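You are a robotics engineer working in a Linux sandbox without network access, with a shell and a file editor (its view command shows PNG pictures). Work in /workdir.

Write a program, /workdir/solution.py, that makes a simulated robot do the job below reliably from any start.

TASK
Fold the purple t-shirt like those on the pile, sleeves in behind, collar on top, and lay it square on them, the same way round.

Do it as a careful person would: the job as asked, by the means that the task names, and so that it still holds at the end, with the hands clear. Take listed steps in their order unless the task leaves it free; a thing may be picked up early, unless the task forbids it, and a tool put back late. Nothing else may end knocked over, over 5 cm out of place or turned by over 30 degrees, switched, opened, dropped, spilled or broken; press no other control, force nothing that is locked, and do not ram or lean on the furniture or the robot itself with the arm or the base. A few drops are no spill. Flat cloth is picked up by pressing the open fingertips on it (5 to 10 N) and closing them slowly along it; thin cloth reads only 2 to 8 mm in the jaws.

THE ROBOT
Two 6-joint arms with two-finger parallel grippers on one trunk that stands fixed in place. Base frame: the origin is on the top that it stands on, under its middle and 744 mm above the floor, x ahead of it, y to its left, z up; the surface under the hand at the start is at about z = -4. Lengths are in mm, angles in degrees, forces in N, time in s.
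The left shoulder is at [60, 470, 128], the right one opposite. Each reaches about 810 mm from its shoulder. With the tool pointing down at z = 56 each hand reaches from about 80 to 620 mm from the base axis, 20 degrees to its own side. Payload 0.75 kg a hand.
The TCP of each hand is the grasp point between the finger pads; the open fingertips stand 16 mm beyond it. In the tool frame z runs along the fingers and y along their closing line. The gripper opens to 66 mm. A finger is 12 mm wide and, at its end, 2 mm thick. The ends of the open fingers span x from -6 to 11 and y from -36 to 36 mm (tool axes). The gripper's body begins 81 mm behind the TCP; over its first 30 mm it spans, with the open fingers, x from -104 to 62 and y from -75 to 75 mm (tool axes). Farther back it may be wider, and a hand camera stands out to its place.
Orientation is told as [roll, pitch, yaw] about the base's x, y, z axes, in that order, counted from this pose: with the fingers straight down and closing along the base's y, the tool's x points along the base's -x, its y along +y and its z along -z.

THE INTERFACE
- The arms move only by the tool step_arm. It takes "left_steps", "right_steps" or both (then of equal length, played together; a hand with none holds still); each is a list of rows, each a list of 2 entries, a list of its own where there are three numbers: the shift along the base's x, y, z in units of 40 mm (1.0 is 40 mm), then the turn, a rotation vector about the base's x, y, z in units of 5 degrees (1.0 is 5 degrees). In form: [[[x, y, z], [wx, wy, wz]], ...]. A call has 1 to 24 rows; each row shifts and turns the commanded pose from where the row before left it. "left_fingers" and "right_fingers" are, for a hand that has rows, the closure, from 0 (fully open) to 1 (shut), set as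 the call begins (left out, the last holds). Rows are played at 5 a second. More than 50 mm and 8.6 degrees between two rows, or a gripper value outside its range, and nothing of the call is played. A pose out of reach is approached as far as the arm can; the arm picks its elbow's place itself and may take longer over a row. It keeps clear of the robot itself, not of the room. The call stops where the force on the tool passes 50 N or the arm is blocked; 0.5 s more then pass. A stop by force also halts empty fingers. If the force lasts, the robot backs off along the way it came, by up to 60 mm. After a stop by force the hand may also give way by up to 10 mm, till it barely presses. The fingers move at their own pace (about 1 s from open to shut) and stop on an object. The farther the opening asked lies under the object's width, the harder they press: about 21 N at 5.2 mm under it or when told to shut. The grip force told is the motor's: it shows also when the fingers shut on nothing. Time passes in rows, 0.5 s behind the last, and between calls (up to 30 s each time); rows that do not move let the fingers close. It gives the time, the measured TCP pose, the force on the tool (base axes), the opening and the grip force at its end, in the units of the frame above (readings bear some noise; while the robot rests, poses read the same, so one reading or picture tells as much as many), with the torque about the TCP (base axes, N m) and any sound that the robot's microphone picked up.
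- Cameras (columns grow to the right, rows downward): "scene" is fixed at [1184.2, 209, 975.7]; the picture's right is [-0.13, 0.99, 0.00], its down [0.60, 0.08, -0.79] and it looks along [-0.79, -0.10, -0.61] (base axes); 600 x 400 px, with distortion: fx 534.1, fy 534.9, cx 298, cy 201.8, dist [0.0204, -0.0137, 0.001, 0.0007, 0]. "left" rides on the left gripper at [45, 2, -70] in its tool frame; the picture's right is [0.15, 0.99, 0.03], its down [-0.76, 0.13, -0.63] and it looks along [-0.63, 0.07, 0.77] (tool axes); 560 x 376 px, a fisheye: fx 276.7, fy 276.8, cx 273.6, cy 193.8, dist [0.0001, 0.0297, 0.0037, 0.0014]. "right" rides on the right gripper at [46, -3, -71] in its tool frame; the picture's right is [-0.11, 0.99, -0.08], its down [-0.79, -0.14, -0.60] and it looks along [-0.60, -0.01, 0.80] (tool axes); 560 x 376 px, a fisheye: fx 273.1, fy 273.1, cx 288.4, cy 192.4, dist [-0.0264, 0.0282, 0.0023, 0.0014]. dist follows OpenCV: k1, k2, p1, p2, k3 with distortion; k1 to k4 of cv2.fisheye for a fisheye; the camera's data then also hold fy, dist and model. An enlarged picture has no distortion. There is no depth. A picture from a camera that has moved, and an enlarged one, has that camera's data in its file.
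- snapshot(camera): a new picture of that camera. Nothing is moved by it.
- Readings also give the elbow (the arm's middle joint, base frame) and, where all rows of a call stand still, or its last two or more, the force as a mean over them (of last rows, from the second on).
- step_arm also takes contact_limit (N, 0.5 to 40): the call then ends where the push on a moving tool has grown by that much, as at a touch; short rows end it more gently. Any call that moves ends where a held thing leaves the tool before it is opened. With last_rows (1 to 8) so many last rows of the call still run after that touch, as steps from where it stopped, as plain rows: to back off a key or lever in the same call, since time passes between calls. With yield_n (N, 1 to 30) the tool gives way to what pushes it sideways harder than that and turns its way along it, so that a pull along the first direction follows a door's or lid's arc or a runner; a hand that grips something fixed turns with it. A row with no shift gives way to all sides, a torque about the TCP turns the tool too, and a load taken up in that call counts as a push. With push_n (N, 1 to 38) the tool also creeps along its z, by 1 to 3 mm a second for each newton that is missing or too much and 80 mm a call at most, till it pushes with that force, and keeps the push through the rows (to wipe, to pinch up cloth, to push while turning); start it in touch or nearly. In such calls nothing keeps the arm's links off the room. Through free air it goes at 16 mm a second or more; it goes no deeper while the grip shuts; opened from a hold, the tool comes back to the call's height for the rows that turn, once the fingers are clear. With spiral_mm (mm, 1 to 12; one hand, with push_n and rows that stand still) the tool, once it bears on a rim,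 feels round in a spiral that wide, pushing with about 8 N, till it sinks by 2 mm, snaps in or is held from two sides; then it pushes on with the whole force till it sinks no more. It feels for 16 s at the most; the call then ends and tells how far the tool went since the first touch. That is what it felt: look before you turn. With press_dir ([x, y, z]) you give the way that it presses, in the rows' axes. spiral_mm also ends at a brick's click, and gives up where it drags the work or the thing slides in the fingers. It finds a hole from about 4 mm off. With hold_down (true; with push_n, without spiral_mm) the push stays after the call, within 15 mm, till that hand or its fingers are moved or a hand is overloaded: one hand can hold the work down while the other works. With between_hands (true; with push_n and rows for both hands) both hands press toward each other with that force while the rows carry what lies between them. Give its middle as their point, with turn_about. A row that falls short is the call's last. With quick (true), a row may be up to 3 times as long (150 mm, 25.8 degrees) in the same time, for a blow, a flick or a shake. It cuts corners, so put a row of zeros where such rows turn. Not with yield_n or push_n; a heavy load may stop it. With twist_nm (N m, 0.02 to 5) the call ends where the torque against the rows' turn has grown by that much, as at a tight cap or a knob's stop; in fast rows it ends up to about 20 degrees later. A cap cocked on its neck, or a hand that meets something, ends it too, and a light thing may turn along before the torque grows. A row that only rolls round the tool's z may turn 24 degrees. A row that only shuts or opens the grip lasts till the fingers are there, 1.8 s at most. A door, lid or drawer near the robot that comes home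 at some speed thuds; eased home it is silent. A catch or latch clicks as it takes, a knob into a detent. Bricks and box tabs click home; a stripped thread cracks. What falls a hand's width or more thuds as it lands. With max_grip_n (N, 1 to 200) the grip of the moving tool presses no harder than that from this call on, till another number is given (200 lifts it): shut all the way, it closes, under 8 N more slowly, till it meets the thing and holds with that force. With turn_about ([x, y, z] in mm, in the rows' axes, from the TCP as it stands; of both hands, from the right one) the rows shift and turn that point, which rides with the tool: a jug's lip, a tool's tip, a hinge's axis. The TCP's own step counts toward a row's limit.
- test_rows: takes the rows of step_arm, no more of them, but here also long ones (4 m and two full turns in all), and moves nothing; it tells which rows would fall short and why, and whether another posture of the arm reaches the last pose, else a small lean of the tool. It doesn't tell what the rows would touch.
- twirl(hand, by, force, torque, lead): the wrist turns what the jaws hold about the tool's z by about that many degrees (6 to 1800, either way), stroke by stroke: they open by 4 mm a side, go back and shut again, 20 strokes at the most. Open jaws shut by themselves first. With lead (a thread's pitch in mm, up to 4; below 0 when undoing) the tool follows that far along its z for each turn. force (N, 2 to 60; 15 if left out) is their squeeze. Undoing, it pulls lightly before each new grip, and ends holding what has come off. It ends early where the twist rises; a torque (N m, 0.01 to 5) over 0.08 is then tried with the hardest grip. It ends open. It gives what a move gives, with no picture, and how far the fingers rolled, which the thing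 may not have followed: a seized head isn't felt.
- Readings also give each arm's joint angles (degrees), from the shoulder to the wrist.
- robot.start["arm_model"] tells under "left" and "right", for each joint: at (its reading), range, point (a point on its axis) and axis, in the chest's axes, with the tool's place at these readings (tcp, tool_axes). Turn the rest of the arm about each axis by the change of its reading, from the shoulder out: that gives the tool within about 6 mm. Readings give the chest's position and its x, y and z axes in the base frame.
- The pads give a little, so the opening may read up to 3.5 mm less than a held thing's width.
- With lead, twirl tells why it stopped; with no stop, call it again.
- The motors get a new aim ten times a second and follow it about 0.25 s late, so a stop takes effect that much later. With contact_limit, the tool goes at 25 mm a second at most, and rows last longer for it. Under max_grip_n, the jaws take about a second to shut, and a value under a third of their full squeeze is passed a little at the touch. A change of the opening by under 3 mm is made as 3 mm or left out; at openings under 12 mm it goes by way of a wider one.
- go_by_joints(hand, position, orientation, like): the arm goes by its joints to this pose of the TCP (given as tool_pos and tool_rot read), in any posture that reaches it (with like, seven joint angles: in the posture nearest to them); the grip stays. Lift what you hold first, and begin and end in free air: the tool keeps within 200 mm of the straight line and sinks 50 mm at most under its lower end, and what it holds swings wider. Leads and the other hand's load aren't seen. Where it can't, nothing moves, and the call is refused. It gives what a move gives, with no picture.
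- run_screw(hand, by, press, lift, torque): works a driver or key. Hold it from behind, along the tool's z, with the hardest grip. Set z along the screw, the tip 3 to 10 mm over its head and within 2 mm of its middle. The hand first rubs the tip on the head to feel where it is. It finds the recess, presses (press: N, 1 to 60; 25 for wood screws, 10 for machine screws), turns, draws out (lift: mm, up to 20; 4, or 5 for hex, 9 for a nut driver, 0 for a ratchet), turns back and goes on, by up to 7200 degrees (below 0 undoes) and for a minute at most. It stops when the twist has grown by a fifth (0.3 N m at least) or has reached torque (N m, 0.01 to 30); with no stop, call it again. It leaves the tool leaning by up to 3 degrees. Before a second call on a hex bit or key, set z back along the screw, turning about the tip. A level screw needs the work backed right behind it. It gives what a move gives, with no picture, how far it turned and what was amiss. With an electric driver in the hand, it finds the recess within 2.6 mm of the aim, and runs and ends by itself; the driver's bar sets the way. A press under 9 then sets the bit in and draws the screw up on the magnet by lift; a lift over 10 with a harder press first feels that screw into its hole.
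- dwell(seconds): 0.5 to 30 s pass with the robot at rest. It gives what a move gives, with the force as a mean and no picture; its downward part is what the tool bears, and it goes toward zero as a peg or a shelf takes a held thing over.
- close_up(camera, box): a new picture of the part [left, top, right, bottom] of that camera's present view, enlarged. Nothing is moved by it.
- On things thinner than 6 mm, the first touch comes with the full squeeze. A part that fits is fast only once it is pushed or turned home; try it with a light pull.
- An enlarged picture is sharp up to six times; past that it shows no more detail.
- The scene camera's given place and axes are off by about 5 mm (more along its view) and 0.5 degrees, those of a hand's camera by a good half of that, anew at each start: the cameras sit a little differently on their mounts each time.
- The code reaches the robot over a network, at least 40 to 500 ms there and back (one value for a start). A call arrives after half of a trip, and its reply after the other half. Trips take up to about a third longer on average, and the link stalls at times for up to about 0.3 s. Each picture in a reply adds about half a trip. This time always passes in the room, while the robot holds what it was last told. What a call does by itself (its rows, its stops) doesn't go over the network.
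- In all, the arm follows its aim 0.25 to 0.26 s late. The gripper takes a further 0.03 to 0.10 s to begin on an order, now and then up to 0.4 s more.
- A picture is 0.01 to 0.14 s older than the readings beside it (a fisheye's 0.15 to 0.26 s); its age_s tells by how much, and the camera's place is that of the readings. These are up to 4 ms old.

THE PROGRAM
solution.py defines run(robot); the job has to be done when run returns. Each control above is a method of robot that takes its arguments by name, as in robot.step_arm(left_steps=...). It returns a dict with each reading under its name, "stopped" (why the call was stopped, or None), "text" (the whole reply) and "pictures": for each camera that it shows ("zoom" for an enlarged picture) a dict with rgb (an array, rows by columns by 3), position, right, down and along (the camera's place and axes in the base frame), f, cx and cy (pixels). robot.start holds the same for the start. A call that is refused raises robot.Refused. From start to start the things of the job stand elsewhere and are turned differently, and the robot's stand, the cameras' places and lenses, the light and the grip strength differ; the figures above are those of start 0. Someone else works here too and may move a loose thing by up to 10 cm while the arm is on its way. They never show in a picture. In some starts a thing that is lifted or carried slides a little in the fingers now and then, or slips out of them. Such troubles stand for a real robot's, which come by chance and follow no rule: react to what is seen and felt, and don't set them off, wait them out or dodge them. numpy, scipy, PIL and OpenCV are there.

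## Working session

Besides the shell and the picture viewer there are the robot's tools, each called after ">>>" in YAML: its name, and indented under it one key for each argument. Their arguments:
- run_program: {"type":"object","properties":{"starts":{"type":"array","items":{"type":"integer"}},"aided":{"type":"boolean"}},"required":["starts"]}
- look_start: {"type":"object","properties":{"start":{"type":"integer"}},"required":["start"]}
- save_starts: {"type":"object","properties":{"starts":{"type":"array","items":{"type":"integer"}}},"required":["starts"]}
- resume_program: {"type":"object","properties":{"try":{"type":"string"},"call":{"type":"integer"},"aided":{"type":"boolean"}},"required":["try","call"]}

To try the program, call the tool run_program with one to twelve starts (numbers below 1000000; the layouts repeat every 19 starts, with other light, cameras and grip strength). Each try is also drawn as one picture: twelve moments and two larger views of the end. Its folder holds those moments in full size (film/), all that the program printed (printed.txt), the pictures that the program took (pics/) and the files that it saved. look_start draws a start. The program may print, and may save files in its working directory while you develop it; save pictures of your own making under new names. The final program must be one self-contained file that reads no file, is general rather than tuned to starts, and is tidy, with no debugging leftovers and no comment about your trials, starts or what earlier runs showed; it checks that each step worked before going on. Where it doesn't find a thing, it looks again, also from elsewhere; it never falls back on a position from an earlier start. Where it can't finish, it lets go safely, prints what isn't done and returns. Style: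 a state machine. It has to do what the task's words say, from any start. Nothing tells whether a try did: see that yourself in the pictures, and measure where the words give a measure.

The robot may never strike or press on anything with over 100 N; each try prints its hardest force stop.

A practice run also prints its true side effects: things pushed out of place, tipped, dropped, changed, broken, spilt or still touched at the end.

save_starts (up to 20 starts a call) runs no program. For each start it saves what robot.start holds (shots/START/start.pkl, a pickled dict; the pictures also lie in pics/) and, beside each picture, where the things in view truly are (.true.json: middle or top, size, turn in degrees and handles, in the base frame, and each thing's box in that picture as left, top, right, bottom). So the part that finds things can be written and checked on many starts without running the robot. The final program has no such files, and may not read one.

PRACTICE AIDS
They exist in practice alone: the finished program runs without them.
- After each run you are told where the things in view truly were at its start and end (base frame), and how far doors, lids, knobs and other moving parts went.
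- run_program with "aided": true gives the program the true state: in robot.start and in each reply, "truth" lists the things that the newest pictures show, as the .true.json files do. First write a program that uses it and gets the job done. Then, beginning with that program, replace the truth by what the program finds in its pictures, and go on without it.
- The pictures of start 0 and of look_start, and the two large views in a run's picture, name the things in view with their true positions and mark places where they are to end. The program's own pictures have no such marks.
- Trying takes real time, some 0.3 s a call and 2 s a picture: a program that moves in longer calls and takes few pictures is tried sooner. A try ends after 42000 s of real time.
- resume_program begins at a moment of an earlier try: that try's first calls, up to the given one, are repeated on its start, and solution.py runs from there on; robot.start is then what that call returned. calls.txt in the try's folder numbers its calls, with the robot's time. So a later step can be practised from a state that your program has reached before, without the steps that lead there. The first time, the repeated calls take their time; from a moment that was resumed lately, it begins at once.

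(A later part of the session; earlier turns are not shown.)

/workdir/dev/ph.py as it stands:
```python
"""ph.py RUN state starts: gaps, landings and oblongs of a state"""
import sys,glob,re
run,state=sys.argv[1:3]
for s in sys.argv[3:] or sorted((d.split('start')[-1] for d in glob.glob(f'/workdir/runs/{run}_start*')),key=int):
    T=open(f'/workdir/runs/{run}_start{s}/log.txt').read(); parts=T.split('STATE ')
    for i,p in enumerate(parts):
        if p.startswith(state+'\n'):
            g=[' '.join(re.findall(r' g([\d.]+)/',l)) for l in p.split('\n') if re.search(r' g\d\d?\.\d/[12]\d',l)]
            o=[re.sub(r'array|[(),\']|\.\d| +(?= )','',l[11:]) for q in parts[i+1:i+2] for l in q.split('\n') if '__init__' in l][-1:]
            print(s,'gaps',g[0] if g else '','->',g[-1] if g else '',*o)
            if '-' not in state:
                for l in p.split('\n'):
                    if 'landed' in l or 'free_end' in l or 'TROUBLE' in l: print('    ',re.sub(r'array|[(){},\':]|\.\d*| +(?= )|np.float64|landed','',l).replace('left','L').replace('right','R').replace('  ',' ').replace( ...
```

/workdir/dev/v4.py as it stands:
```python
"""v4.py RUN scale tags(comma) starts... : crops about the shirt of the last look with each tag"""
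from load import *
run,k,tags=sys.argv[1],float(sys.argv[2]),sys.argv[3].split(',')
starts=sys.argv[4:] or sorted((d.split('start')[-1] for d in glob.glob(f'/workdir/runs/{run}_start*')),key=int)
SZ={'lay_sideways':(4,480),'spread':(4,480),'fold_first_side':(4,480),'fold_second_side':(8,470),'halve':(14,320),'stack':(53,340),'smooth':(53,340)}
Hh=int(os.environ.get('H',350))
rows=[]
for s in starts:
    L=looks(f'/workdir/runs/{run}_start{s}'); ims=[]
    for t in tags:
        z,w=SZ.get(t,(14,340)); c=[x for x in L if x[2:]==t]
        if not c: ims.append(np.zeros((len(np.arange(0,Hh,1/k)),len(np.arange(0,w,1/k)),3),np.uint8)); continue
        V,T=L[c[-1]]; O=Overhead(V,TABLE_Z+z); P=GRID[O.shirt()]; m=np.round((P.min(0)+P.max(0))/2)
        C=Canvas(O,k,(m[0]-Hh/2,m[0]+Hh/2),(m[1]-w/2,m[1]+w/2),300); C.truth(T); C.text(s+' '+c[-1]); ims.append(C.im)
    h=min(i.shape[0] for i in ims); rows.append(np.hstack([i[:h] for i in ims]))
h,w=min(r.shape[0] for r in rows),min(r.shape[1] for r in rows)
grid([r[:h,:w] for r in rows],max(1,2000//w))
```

View /workdir/m.png

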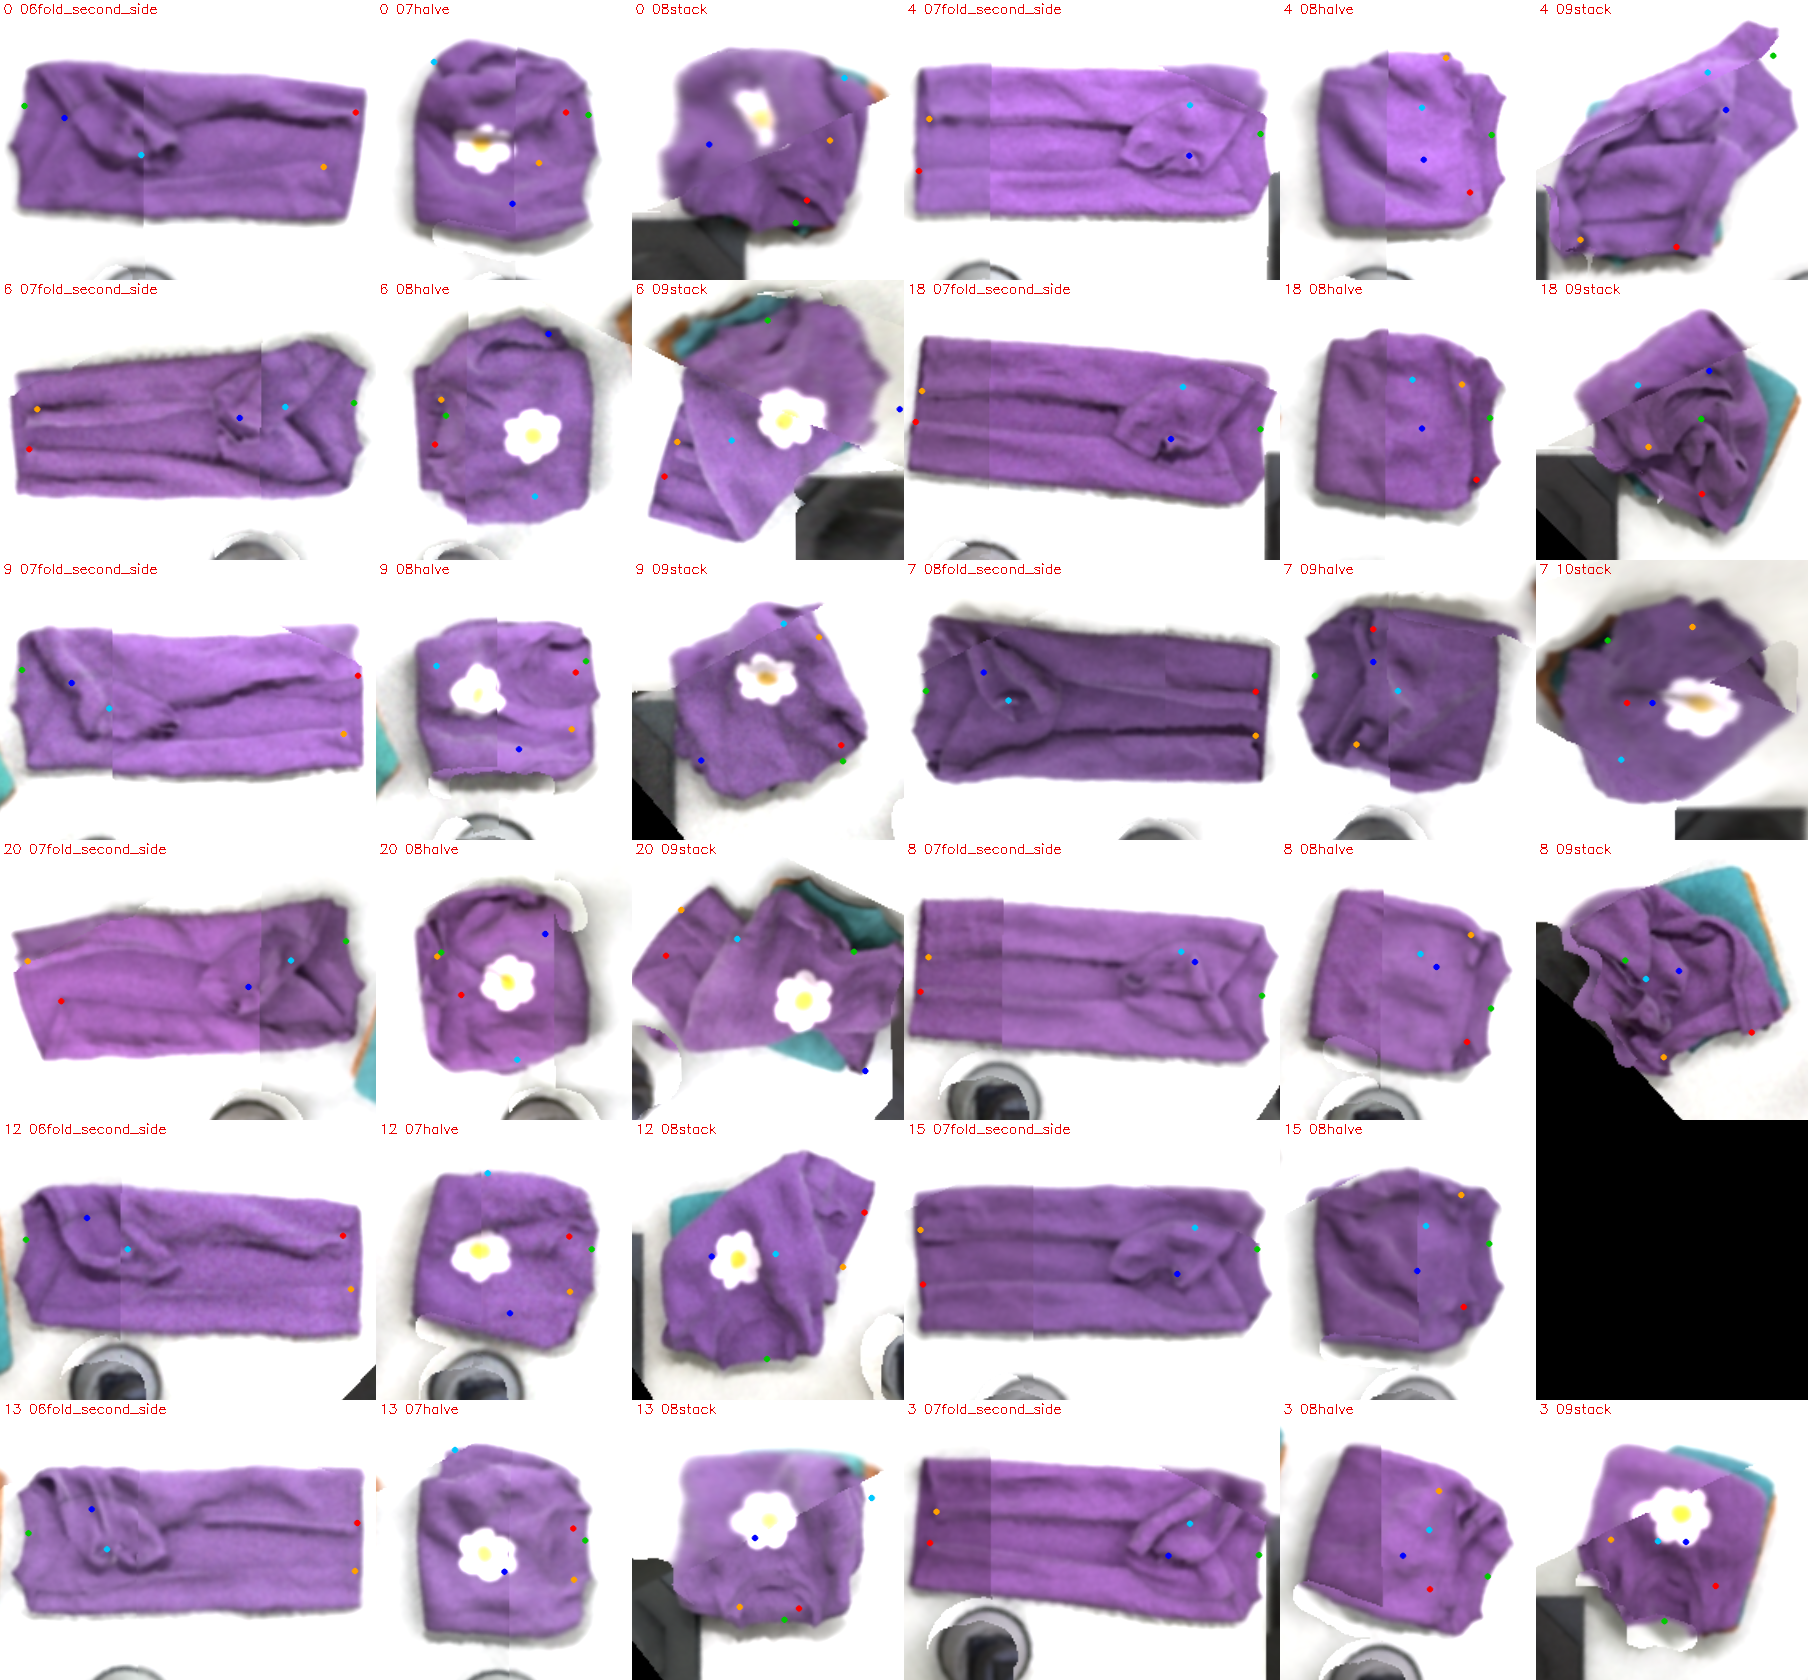

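```bash
cd /workdir/dev; H=480 python v4.py 018 0.6 spread,lay_sideways,fold_first_side 0 12 13 9 20 6; grep -A3 TROUBLE ../runs/018_start15/log.txt | tail -8 | cut -c1-420; grep "out of reach" ../runs/018_start15/log.txt | cut -c1-700; python ph.py 018 stack 0 13 4 | grep -v TROUBLE
```

```text
#139 _m<let_go<stack w1998 t215.1 L [220, 376, 73] F[-0.3, 0.3, -1.0] g30.2/0 R [205, 202, 61] F[0.5, 7.2, -3.3] g29.9/0 
   TROUBLE [0, 17] {'left': array([ 229.6,  413.7,  180.1, -170.4,   13.9,   -8. ]), 'right': array([186.3, 158.6, 166.2, 329.6,  32. ,  55.4])}
#140 _m<let_go<stack w2022 t216.7 L [215, 407, 201] F[0.8, 1.2, -2.0] g30.2/0 R [182, 156, 123] F[0.5, 7.9, -2.8] g29.9/0 EXTRA ['right hand out of reach, approached as far as the arm can: row 5 (row 5: joint 6 at its end (1 is at the shoulder); short by 43.0 mm and 1.0 degrees)']
SETBACK a pose was out of reach
#141 _m w2027 t217.5 R [183, 150, 131] F[0.6, 8.5, -2.0] g29.9/0 EXTRA ['right hand out of reach, approached as far as the arm can: row 1 (row 1: joint 6 at its end (1 is at the shoulder); short by 22.0 mm and 1.0 degrees)']
--
   TROUBLE [22] {'left': array([ 229.6,  413.7,  180.1, -170.4,   13.9,   -8. ]), 'right': array([187.8, 164.8, 126.6, -31. ,  32.5,  54.6])}
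#142 _m<set_fingers w2028 t218.8 L [215, 407, 204] F[0.7, 0.1, -3.3] g43.2/0 R [186, 149, 129] F[0.9, 6.1, -1.8] g42.9/0 
#140 _m<let_go<stack w2022 t216.7 L [215, 407, 201] F[0.8, 1.2, -2.0] g30.2/0 R [182, 156, 123] F[0.5, 7.9, -2.8] g29.9/0 EXTRA ['right hand out of reach, approached as far as the arm can: row 5 (row 5: joint 6 at its end (1 is at the shoulder); short by 43.0 mm and 1.0 degrees)']
SETBACK a pose was out of reach
#141 _m w2027 t217.5 R [183, 150, 131] F[0.6, 8.5, -2.0] g29.9/0 EXTRA ['right hand out of reach, approached as far as the arm can: row 1 (row 1: joint 6 at its end (1 is at the shoulder); short by 22.0 mm and 1.0 degrees)']
SETBACK2 a pose was out of reach
0 gaps 3.6 4.8 -> 3.6 3.8  [208.  231] [267 322] 169 beyond 11
      L [125 -49 1 -94 8 -0] [-2 1 3] R [306 -64 1 85 -8 0] [-5 -0 2]
      L [ 359 387 224 -190 0 16 ] [-1 -0 4] R [330 222 224 -10 0 74 ] [-0 0 -2]
      L [ 219 412 53 -190 -5 5] [-1 -1 6] R [190 247 53 -10 -14 54] [ 2 -1 0]
13 gaps 4.4 6.8 -> 4.4 6.0  [205 221] [206.  267] 177 beyond 9
      L [119 -55 1 -91 8 -0] [-0 -0 1] R [296 -60 1 88 -8 0] [-3 0 -3 ]
      L [ 342 337 216 -183 -38 -12] [ 0 -2 2] R [332 174 216 -3 0 56 ] [ 0 1 -3]
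      L [ 159 348 53 -183 -40 0 ] [-1 -2 5] R [149 186 53 -3 -16 27] [-0 -2 -3]
4 gaps 6.5 3.8 -> 5.3 3.4  [156.  329] [219 205] -147 beyond 60
      L [307 -97 1 -88 -7 -20] [-1 0 3] R [ 121 -101 1 -78 6 9] [-2 -0 2]
      L [255 323 227 -68 17 -23] [-2 -1 5] R [274 152 227 91 12 38 ] [-2 1 -2]
      L [ 111 307 53 -153 5 -5] [-1 -1 4] R [131 136 53 176 12 26] [-2 0 0 ]
```

View /workdir/m.png

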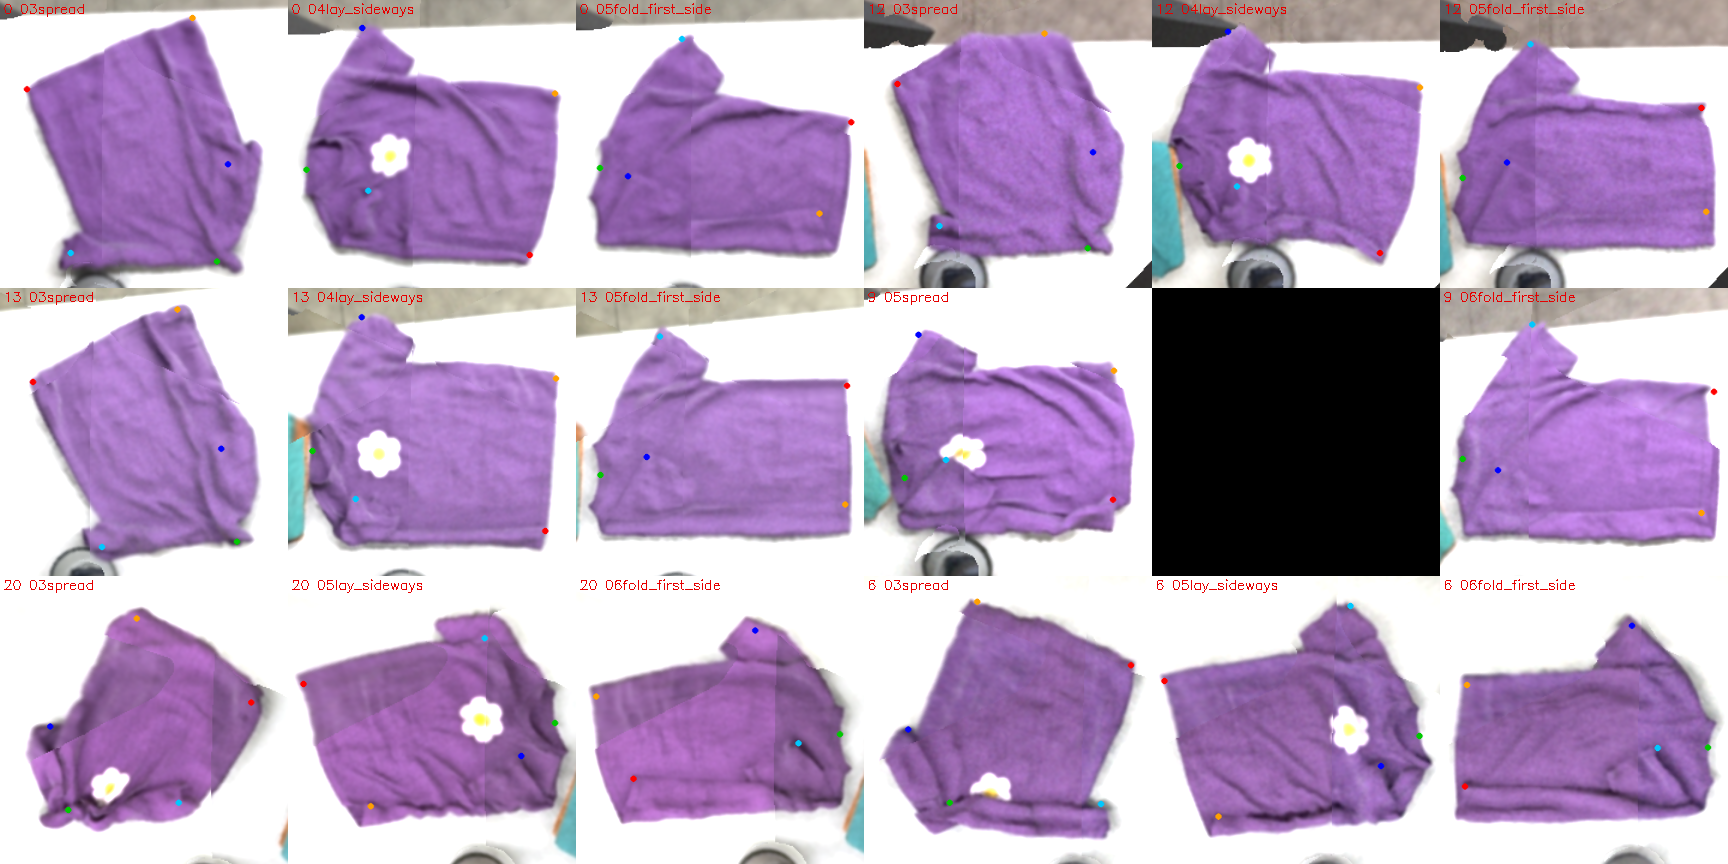

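```bash
cd /workdir; ls; wc -l src/*.py dev/x1.py dev/e13.py dev/dbg.py; cat dev/e13.py; cat dev/x1.py
```

```text
dev
m.png
m1.png
m2.png
pics
runs
shots
solution.py
src
src_v1
src_v2
src_v3
src_v4
start0
   82 src/a_geometry.py
  268 src/b_arms.py
  110 src/c_camera.py
  135 src/d_map.py
  127 src/d_shirt.py
  166 src/e_cloth.py
  326 src/f_job.py
   66 dev/x1.py
    9 dev/e13.py
   28 dev/dbg.py
 1317 total
VARIANT={}
STARTS=[0,4,6,18,9,7,20,8,12,15,13,3]
LIMIT={'spread':2,'lay_sideways':4,'fold_first_side':2,'smooth':1}; WALL=3000
def variant(n):
    import os
    i=STARTS.index(n) if n in STARTS else n
    up=int(os.environ.get('UP',[1,-1][i%2])); j=i//2
    return dict(up=up, scoop=8, round=[1.4,1.0][j%2], spare2=[(30,45),(15,25)][j%2], short=5 if up>0 else 35, flip3=[160,120][j//3%2] if up>0 else 120,
                flip4=[0,35][j//2%2] if up>0 else [160,130][j//2%2], back=[0.85,1.15][(j+j//2)%2], pull=7, stroke=j//3%2)
def tomap(p): return np.stack([(600-np.asarray(p)[...,1])/2,(680-np.asarray(p)[...,0])/2],-1)-1
def save_map(J,R,tag):
    t=R.shirt(); im=(J.overhead.colours[::-1,::-1,::-1]*250).clip(0,255).astype(np.uint8).copy()
    if t:
        for i,p in enumerate(t['own_corners']+[t['neck']]): cv2.circle(im,tuple(tomap(p).astype(int).tolist()),2,[(0,0,255),(0,160,255),(255,0,0),(255,200,0),(0,200,0)][i],-1)
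    cv2.putText(im,tag+(' %.2f top %d'%(t['lies_open'],t['top_z']) if t else ''),(110,95),0,.5,(0,0,255),1)
    log('LOOK',tag,area(J.mask),t and {k:t[k] for k in ('own_corners','neck','top_z','lies_open')})
    cv2.imwrite('map%02d.png'%R.k,im[60:390,60:540])
def spy_on(cls,name,fmt):
    f=getattr(cls,name)
    def g(*a,**k):
        r=f(*a,**k); log('  ',name,fmt(a,r)); return r
    setattr(cls,name,g)
spy_on(Worker,'tension',lambda a,r:'%.1f at %.0f'%(r,norm(a[0].tip('left')-a[0].tip('right'))))
spy_on(Job,'site',lambda a,r:(r.origin,r.angle))
spy_on(Oblong,'__init__',lambda a,r:(a[0].size,a[0].frame.origin,round(a[0].frame.angle),'beyond %.0f'%a[0].beyond(a[0].rim).max()))
spy_on(Shirt,'__init__',lambda a,r:(round(a[0].score),a[0].frame.angle))
_so=slide_of
def slide_of(*a):
    r=_so(*a); log('   slide_of',a[3],r,SPY[0].shirt() and SPY[0].shirt()['own_corners'][:2]); return r
SPY=[None]
def zoom(R,st,centre,half=230):
    p=st['pictures']['scene']; d=np.array(centre,float)-p['position']; z=d@p['along']
    u,v=p['cx']+p['f']*(d@p['right'])/z,p['cy']+p['f']*(d@p['down'])/z; w=p['f']*half/z; h=w*2/3
    u=np.clip(u,w,600-w); v=np.clip(v,h,400-h); R.close_up(camera='scene',box=[int(u-w),int(v-h),int(u+w),int(v+h)])
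_move=Hands.move
def _m(self,route,**k):
    tr=[round(float(self.trouble(p))) for p in route]
    if max(tr)>0: log('   TROUBLE',tr,route[int(np.argmax(tr))])
    _move(self,route,**k)
    if np.max(k.get('pace',45))<40 and len(route)>1: log('   landed',{h:(p,self.tip(h)-p[:3]) for h,p in route[-1].items()})
Hands.move=_m
def scene_box(robot):
    p=robot.start['pictures']['scene']; d=np.array([230,0,170.])-p['position']; z=d@p['along']
    u,v=p['cx']+p['f']*(d@p['right'])/z,p['cy']+p['f']*(d@p['down'])/z; w=min(299,p['f']*430/z); h=w*2/3
    u=np.clip(u,w,600-w); v=np.clip(v,h,400-h); return [int(u-w),int(v-h),int(u+w),int(v+h)]
def run(robot):
    R=Spy(robot); J=Job(R); state='prepare'; last=['start']; count={}
    VARIANT.update(variant(start_no())); log(VARIANT)
    pickle.dump({k:v for k,v in robot.start.items()},open('start.pkl','wb'))
    SPY[0]=R; J.peek=lambda c=None,half=230: zoom(R,robot.start,(J.hands.pose('left')[:3]+J.hands.pose('right')[:3])/2-[0,0,30] if c is None else c,half)
    sv=J.hands.survey
    def survey(*a,**k):
        R.k+=1; R.tag='%02d%s'%(R.k,last[0]); v=sv(*a,**k); R.tag=''; return v
    J.hands.survey=survey
    while state!='done':
        count[state]=count.get(state,0)+1
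        if count[state]>LIMIT.get(state,99) or time.time()-R.t0>WALL: log('LIMIT',state); break
        log('STATE',state); k=R.k
        try: nxt=getattr(J,state)()
        except Setback as e:
            log('SETBACK',e); nxt='done' if state in('smooth','stack') else 'inspect'; last[0]='setback'
            H=J.hands
            try:
                hold=[h for h in HANDS if 1<H.gap(h)<30]
                if hold: H.go([{h:np.r_[250,y*SIDE[J.free_hand]+(SIDE[h]*100 if len(hold)>1 else 0),z,H.pose(h)[3],0,0] for h in hold} for y,z in (((0,420),(280,20)) if hold==[J.free_hand] else ((170,420),(-20,20)))])
                H.let_go(HANDS)
            except Setback as e: log('SETBACK2',e); H.set_fingers(HANDS,43)
        else:
            if R.k>k and state!='prepare': save_map(J,R,last[0])
            if not state.startswith(('check','inspect','prepare')): last[0]=state
        if state=='prepare':
            pickle.dump({h:J.hands.arms[h].errors for h in HANDS},open('errors.pkl','wb'))
            if robot.start['time']>1: nxt=resume(J)
        state=nxt
VARIANT={}
```

```bash
cd /workdir; cat src/f_job.py
```

```text
# ----------------------------------------------------------------- the job

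def nearest_on(mask, point):
    points = GRID[mask]
    if not len(points):
        raise Setback("no place to pinch the shirt")
    return points[norm(points - point).argmin()]


def last_inside(mask, start, way, inset):
    """The farthest point on a ray that lies this far inside the mask."""
    ray = start + np.arange(0, 470)[:, None] * way
    inside = np.flatnonzero(value_at(depth_inside(mask), ray) > inset)
    if not len(inside):
        raise Setback("the shirt does not lie as expected")
    return ray[inside[-1]]


def arch(poses, starts, targets, parts, height, lean):
    """Stops that turn a flap over; parts run from -1 at the starts to 1 at the targets."""
    stops = []
    for part in parts:
        rise, share, stop = (1 - abs(part) ** VARIANT['round']) ** (1 / VARIANT['round']), (part + 1) / 2, {}
        for hand, pose in poses.items():
            way = targets[hand] - starts[hand]
            stop[hand] = np.r_[starts[hand] + share * way, TABLE_Z + height + rise * norm(way) / 2, pose[3],
                               share * lean + (1 - share) * unit(lean) * (pose[4:] @ unit(lean))]
        stops.append(stop)
    return stops


def carried(poses, start, path, pull, tilt):
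    """Stops for two pinches at the sides of a folded shirt.

    Its frame stands between the pinches and points to the nearer end. An entry of the path gives that
    frame, its height, the fingers' lean along it, and the angle by which the end is turned over.
    """
    stops = [{} for _ in path]
    for (hand, pose), (stop, (frame, z, lean, flip)) in itertools.product(poses.items(), zip(stops, path)):
        aside = start.to_local(pose[:2])[1]
        out = np.sign(aside)
        stop[hand] = np.r_[frame.to_table([0, aside + pull * out]), z,
                           pose[3] + wrap(frame.angle - start.angle) - out * flip,
                           lean * frame.along - tilt * out * frame.across]
    return stops


class Job:
    """The states of the job. Each one acts or looks, and names the state that follows."""

    def __init__(self, robot):
        self.hands = Worker(robot)

    # ---- seeing

    def prepare(self):
        views = self.hands.calibrate()
        self.edge = Overhead(views, TABLE_Z).front_edge()
        overhead = Overhead(self.hands.survey(), PILE_TOP - 7)
        mask = overhead.pile(self.edge)
        pile = Oblong(mask)
        self.pile = self.hands.pile = max(pile, Oblong(mask, pile.frame.angle + 180),
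                                          key=lambda oblong: collar_strength(overhead, oblong))
        self.size = self.pile.size + [13, 5]
        self.pile_hand, self.free_hand = HANDS if self.pile.frame.origin[1] > 0 else HANDS[::-1]
        self.collar_hand, self.hem_hand = (self.pile_hand, self.free_hand)[::VARIANT["up"]]
        return "inspect"

    def look(self, height=4.0):
        views = self.hands.survey()
        self.overhead = Overhead(views, TABLE_Z + height)
        self.mask = self.overhead.shirt()
        self.emblem = self.overhead.emblem(self.mask)
        self.face_up = self.overhead.print_area(self.mask) > 250
        mask = Overhead(views, PILE_TOP - 7).pile(self.edge)
        if area(mask) > 0.93 * self.pile.size.prod():
            self.pile = self.hands.pile = Oblong(mask, self.pile.frame.angle)

    def pinchable(self, inset):
        return ((depth_inside(self.mask) > inset) & (self.edge.to_local(GRID)[..., 0] < -22)
                & (clearance(at_height(GRID, 10.0)) > 25) & (self.pile.beyond(GRID) > 35))

    # ---- planning

    def site(self, length, depth, on_table):
        """Where to lay a cloth: a frame at the middle of its near edge, pointing away from the robot."""
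        plan = np.stack(np.meshgrid(np.linspace(0, depth, 9), np.linspace(-0.5, 0.5, 11) * length), -1)
        side = SIDE[self.pile_hand]
        best = np.inf, None
        for x, y, angle in itertools.product(range(75, 220, 10), range(-180, 181, 10), range(-15, 16, 5)):
            frame = Frame([x, y], angle)
            points = frame.to_table(plan)
            cost = (10 * max(0, 38 - self.pile.beyond(points).min())
                    + 10 * max(0, 78 - norm(points).min())
                    + 3 * max(0, -clearance(at_height(points[[0, -1], 0], 10.0)).min())
                    + 2 * max(0, self.edge.to_local(frame.to_table([on_table, 100 * side]))[0])
                    + 0.3 * abs(y + 80 * side) + 0.3 * abs(x - 135) + 4 * abs(angle))
            if cost < best[0]:
                best = cost, frame
        return best[1]

    def pair_poses(self, spots, angle, closings=None, slack=0.02):
        """Poses for two pinches whose line is to be turned to this angle, and their cost."""
        line = bearing(spots["left"] - spots["right"])
        turn = wrap(angle - line)
        poses, cost = self.hands.choose({hand: self.hands.pinch_options(
            hand, spots[hand], closings[hand] if closings else line + 90, turn, slack) for hand in HANDS})
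        return poses, cost + 0.2 * abs(turn) + 4 * max(0, abs(turn) - 120)

    def lay_out(self, poses, site, drop, widest):
        """Pinch, lift and stretch the shirt, and draw it onto the table toward the robot."""
        hands, angle = self.hands, site.angle + 90
        hands.pinch(poses)
        station = np.array([320, site.origin[1] / 2])
        width = hands.stretch(station, drop + 45, angle, hands.lift_pair(station, drop + 45, angle), widest)
        far = min(self.edge.origin[0] + 110, 585) - site.origin[0] - 200 * abs(site.along[1])
        path = [(far, drop), (0.88 * far, 0.82 * drop), (0.36 * far, 0.42 * drop), (25, 26), (0, TABLE_Z + 11)]
        hands.go([hands.pair(site.to_table([ahead, 0]) * [1, 1 - 0.3 * z / drop], z, angle, width)
                  for ahead, z in path], pace=[45, 35, 35, 30, 20])
        hands.let_go(HANDS)

    # ---- opening the shirt out

    def inspect(self):
        self.look()
        if area(self.mask) < 0.5 * FLAT_AREA:
            return "spread"
        self.shirt = shirt = Shirt(self.mask, self.emblem, self.edge)
        if shirt.score < 550:
            return "spread"
        self.far = np.sign(shirt.frame.across[0])
        length = norm(shirt.place([410, 89 * self.far]) - shirt.place([0, 89 * self.far]))
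        toward = shirt.frame.along[1] * SIDE[self.collar_hand]
        if self.emblem is not None and shirt.score > 850 and length > 350 and toward > 0.8:
            return "fold_first_side"
        return "lay_sideways"

    def spread(self):
        rim, middle = outline(self.mask), GRID[self.mask].mean(0)
        apart = norm(rim[:, None] - rim)
        ends = sorted(rim[list(np.unravel_index(apart.argmax(), apart.shape))], key=lambda end: -end[1])
        pinchable = self.pinchable(9 if apart.max() > 240 else 22)
        spots = {hand: nearest_on(pinchable, end + 18 * unit(middle - end)) for hand, end in zip(HANDS, ends)}
        site = self.site(400, 440, 400)
        poses, _ = self.pair_poses(spots, site.angle + 90,
                                   {hand: bearing(middle - spots[hand]) + 90 for hand in HANDS})
        self.lay_out(poses, site, 440, 480)
        return "inspect"

    def lay_sideways(self):
        shirt, site, pinchable = self.shirt, self.site(410, 380, 340), self.pinchable(11)
        plans = []
        for side in (1, -1):
            places = np.array([[13, 138 * side], [378, 138 * side]])
            wanted = shirt.place(places)
            found = np.array([nearest_on(pinchable, point) for point in wanted])
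            poses, cost = self.pair_poses({self.hem_hand: found[0], self.collar_hand: found[1]}, site.angle + 90)
            turned_over = side == SIDE[self.hem_hand]
            sideways = shirt.frame.along[1] * SIDE[self.collar_hand] > 0.8
            cost += (2 * norm(found - wanted).sum() + 150 * (1 - shirt.shows(places[0], 70))
                     + 100 * (1 - shirt.shows(places[1], 70))
                     + 100 * (turned_over == (self.face_up and not sideways)))
            plans.append((cost, poses))
        self.lay_out(min(plans, key=lambda plan: plan[0])[1], site, 365, 420)
        return "inspect"

    # ---- folding

    def fold_first_side(self):
        site, pinchable = self.site(425, 340, 305), self.pinchable(13)
        half = self.size[1] / 2 + 8
        corner, inward = self.shirt.place([[12, 150 * self.far], [12, 60 * self.far]])
        hem = corner + (152 - half) * unit(inward - corner)
        chest = self.emblem + self.far * half * left_of(unit(self.shirt.place([305, half * self.far]) - hem))
        top = last_inside(self.mask, hem, unit(chest - hem), 13)
        ends = sorted((nearest_on(pinchable, point) for point in (hem, top)), key=lambda end: -end[1])
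        poses, _ = self.pair_poses(dict(zip(HANDS, ends)), site.angle + 90, slack=0.1)
        self.lay_out(poses, site, 335, 410)
        return "check_first_side"

    def check_first_side(self):
        self.look()
        pattern = resample(np.maximum(PATTERN * [1, self.far], [0, -self.size[1] / 2]) * [1, self.far], 4.0)
        self.shirt = Shirt(self.mask, None, self.edge, -90 * self.far + np.arange(-30, 31, 10), pattern)
        return "fold_second_side" if self.shirt.score > 900 and not self.face_up else "inspect"

    def fold_second_side(self):
        hands, shirt, pinchable = self.hands, self.shirt, self.pinchable(11)
        folded = shirt.place([[along, -self.far * self.size[1] / 2] for along in range(30, 390, 20)])
        folded = shirt.rim[cKDTree(shirt.rim).query(folded)[1]]
        line = Frame(folded.mean(0), bearing(folded[9:].mean(0) - folded[:9].mean(0)))
        inward = -self.far * line.across
        spots, targets = {}, {}
        for hand, place, spare in zip(HANDS[::int(self.far)], ([16, 140], [305, 208]), VARIANT['spare2']):
            spots[hand] = nearest_on(pinchable, shirt.place(np.multiply(place, [1, self.far])))
            along, across = line.to_local(spots[hand])
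            targets[hand] = line.to_table([along, self.far * (2 * self.size[1] + spare) - across])

        def later(poses):
            return arch(poses, spots, targets, (-0.7, -0.3, 0.1, 0.5, 0.8, 1.0), 12, -40 * inward)

        _, poses = hands.plan_pinch(spots, dict.fromkeys(HANDS, line.angle + 90), later)
        hands.pinch(poses, 36)
        hands.go(later(poses), pace=25)
        hands.check_hold(HANDS)
        hands.let_go(HANDS)
        return "check_strip"

    def check_strip(self):
        self.look(8.0)
        self.strip = Oblong(self.mask, 90 * SIDE[self.pile_hand])
        self.peek(np.r_[self.strip.frame.origin, 10], 270)
        return "halve"

    def sides(self, frame, along, inset):
        """Places inside the left and the right edge of the folded shirt."""
        return np.array([last_inside(self.mask, frame.to_table([along, 0]), way, 0) - inset * way
                         for way in (frame.across, -frame.across)])

    def plan_side_pinch(self, spots, frame, later):
        closings = {hand: bearing(frame.across * (way @ frame.across)) for hand, way in inward_of(spots).items()}
        return self.hands.plan_pinch(spots, closings, later, VARIANT["scoop"])

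    def halve(self):
        hands, strip, length = self.hands, self.strip.frame, self.strip.size[0]
        sides = self.sides(strip, length / 2 - 55, 17)
        held = min(strip.to_local(last_inside(self.mask, side, strip.along, 0))[0] for side in sides) - 10
        corners = sides + (held - length / 2 + 55) * strip.along
        hem = self.sides(strip, 30 - length / 2, 0) - 30 * strip.along
        flap = (held + length / 2) / 2 - 15
        ahead = min(strip.to_local(self.pile.rim)[:, 0].min() + 45, strip.to_local([0, 0])[0] + 240)
        raised = strip.to_table([max(ahead, 280 - length / 2), 0])
        raised[0] = np.clip(raised[0], 215, 250)
        start, way = Frame(corners.mean(0), strip.angle), Frame(raised, strip.angle)

        def drawn(poses):
            return carried(poses, start, [(Frame(0.7 * start.origin + 0.3 * raised, strip.angle), 100, 0, 20),
                                          (way, flap, 0, 45)], 2, 10)

        def folded(poses, hem_end):
            line, flip = Frame(hem_end, bearing(raised - hem_end)), VARIANT["flip3"]
            return carried(poses, start, [
                (Frame(line.to_table([VARIANT["short"] + part * flap, 0]), line.angle), 22 + 0.8 * part * flap,
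                 30 - 20 * part, flip - part * (flip - 80)) for part in (1.0, 0.7, 0.4, 0.15, 0.0)], 2, 10)

        _, poses = min((self.plan_side_pinch(
            dict(zip(order, corners)), strip, lambda poses: drawn(poses) + folded(poses, way.to_table([-280, 0])))
            for order in (HANDS, HANDS[::-1])), key=lambda plan: plan[0])
        end = strip.to_local(GRID)[..., 0] < 70 - length / 2
        before = slide_of(hands.scene(), self.mask, end, np.zeros(2))
        hands.pinch(poses, 34, 6)
        hands.go(drawn(poses), pace=25, rest=1)
        hands.check_hold(HANDS)
        expected = before + way.to_table([-280, 0]) - hem.mean(0)
        self.hem = hem - before + slide_of(hands.scene(), self.mask, end, expected)
        hands.go(folded(poses, self.hem.mean(0)), pace=22)
        hands.check_hold(HANDS)
        self.peek()
        hands.let_go(HANDS)
        return "check_packet"

    def check_packet(self):
        self.look(14.0)
        self.packet = Oblong(self.mask, self.strip.frame.angle + 180)
        self.peek(np.r_[self.packet.frame.origin, 20])
        return "stack"

    def stack(self):
        hands, pile, packet, up = self.hands, self.pile.frame, self.packet.frame, VARIANT["up"]
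        half, hem = self.packet.size[0] / 2, packet.to_local(self.hem[::-1])
        along = min(hem[:, 0].mean() - 20, half - 45) if up > 0 else half - 45
        upper = packet.to_local(self.sides(packet, along, 0))[:, 1]
        sides = packet.to_table([[along, way * (np.clip(way * under, way * over - 12, way * over) - 22)]
                                 for way, over, under in zip((1, -1), upper, hem[:, 1])])
        if up < 0:
            sides = self.sides(packet, along, 26)
        start, drop = Frame(sides.mean(0), packet.angle), along + half
        turn = wrap(bearing(up * pile.along) - packet.angle)
        last = Frame(pile.to_table([4 + along, up * packet.to_local(start.origin)[1]]), pile.angle)
        high = PILE_TOP + drop + 20
        lifted, above = start.to_table([-0.6 * drop, 0]), last.to_table([-VARIANT["back"] * drop, 0])
        between = (lifted + above) / 2
        between[0] = max(between[0], 210)
        places = [start.to_table([-10, 0]), lifted, (lifted + between) / 2, between, (between + above) / 2, above,
                  *last.to_table([[-0.85 * VARIANT["back"] * drop, 0], [-0.5 * VARIANT["back"] * drop, 0], [-25, 0], [0, 0]])]
        heights = [70] + [high] * 5 + [PILE_TOP + z for z in (0.85 * drop, 0.55 * drop, 42, 16)]
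        parts = [0, 0, 0.25, 0.5, 0.75] + [1] * 5
        leans = [20] + [45] * 6 + [30, 30, 20] if up > 0 else [0] + [15] * 9
        flips = [0] + [VARIANT["flip4"]] * 7 + [VARIANT["flip4"] / 2, 0] if up > 0 else [20] + [75] * 5 + [85, 110, VARIANT["flip4"], VARIANT["flip4"]]
        path = list(zip([Frame(place, packet.angle + part * turn) for place, part in zip(places, parts)], heights, leans, flips))

        def later(poses):
            return [hands.within_reach(stop) for stop in carried(poses, start, path, VARIANT["pull"], 25)]

        order = HANDS if up * pile.along[0] > 0 else HANDS[::-1]
        _, poses = self.plan_side_pinch(dict(zip(order, sides)), packet, later)
        hands.pinch(poses, 40, 14)
        route, _ = hands.route(later(poses))
        hands.move(route[:6], pace=30, rest=1)
        hands.check_hold(HANDS)
        self.peek()
        hands.move(route[6:], pace=18)
        self.peek()
        hands.let_go(HANDS)
        return "check_stack"

    def check_stack(self):
        self.look(PILE_TOP - TABLE_Z + 12)
        self.peek(np.r_[self.pile.frame.origin, 50])
        self.packet = Oblong(self.mask, self.pile.frame.angle)
        return "smooth"

    def smooth(self):
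        hands, pile = self.hands, self.packet.frame
        stops = []
        for along in (-65, 30):
            for aside, z in ((30, 70), (30, 14), (100, 14), (100, 70)) if VARIANT["stroke"] else (
                    (30, 70), (30, 10), (30, 60), (68, 60), (68, 10), (68, 70)):
                stops.append({hand: np.r_[pile.to_table([along, out * aside]), PILE_TOP + z,
                                          wrap(pile.angle, 180) - 90 * SIDE[hand], -20 * out * pile.across]
                              for hand, out in zip(HANDS, np.sign(pile.along[0]) * np.array([1, -1]))})
        hands.stand_by(opening=FULL_OPENING)
        hands.go([{hand: pose + [0, 0, 80, 0, 0, 0] for hand, pose in stops[0].items()}], pace=80)
        hands.go(stops, pace=22)
        hands.let_go(HANDS, FULL_OPENING)
        return "check_stack"
```

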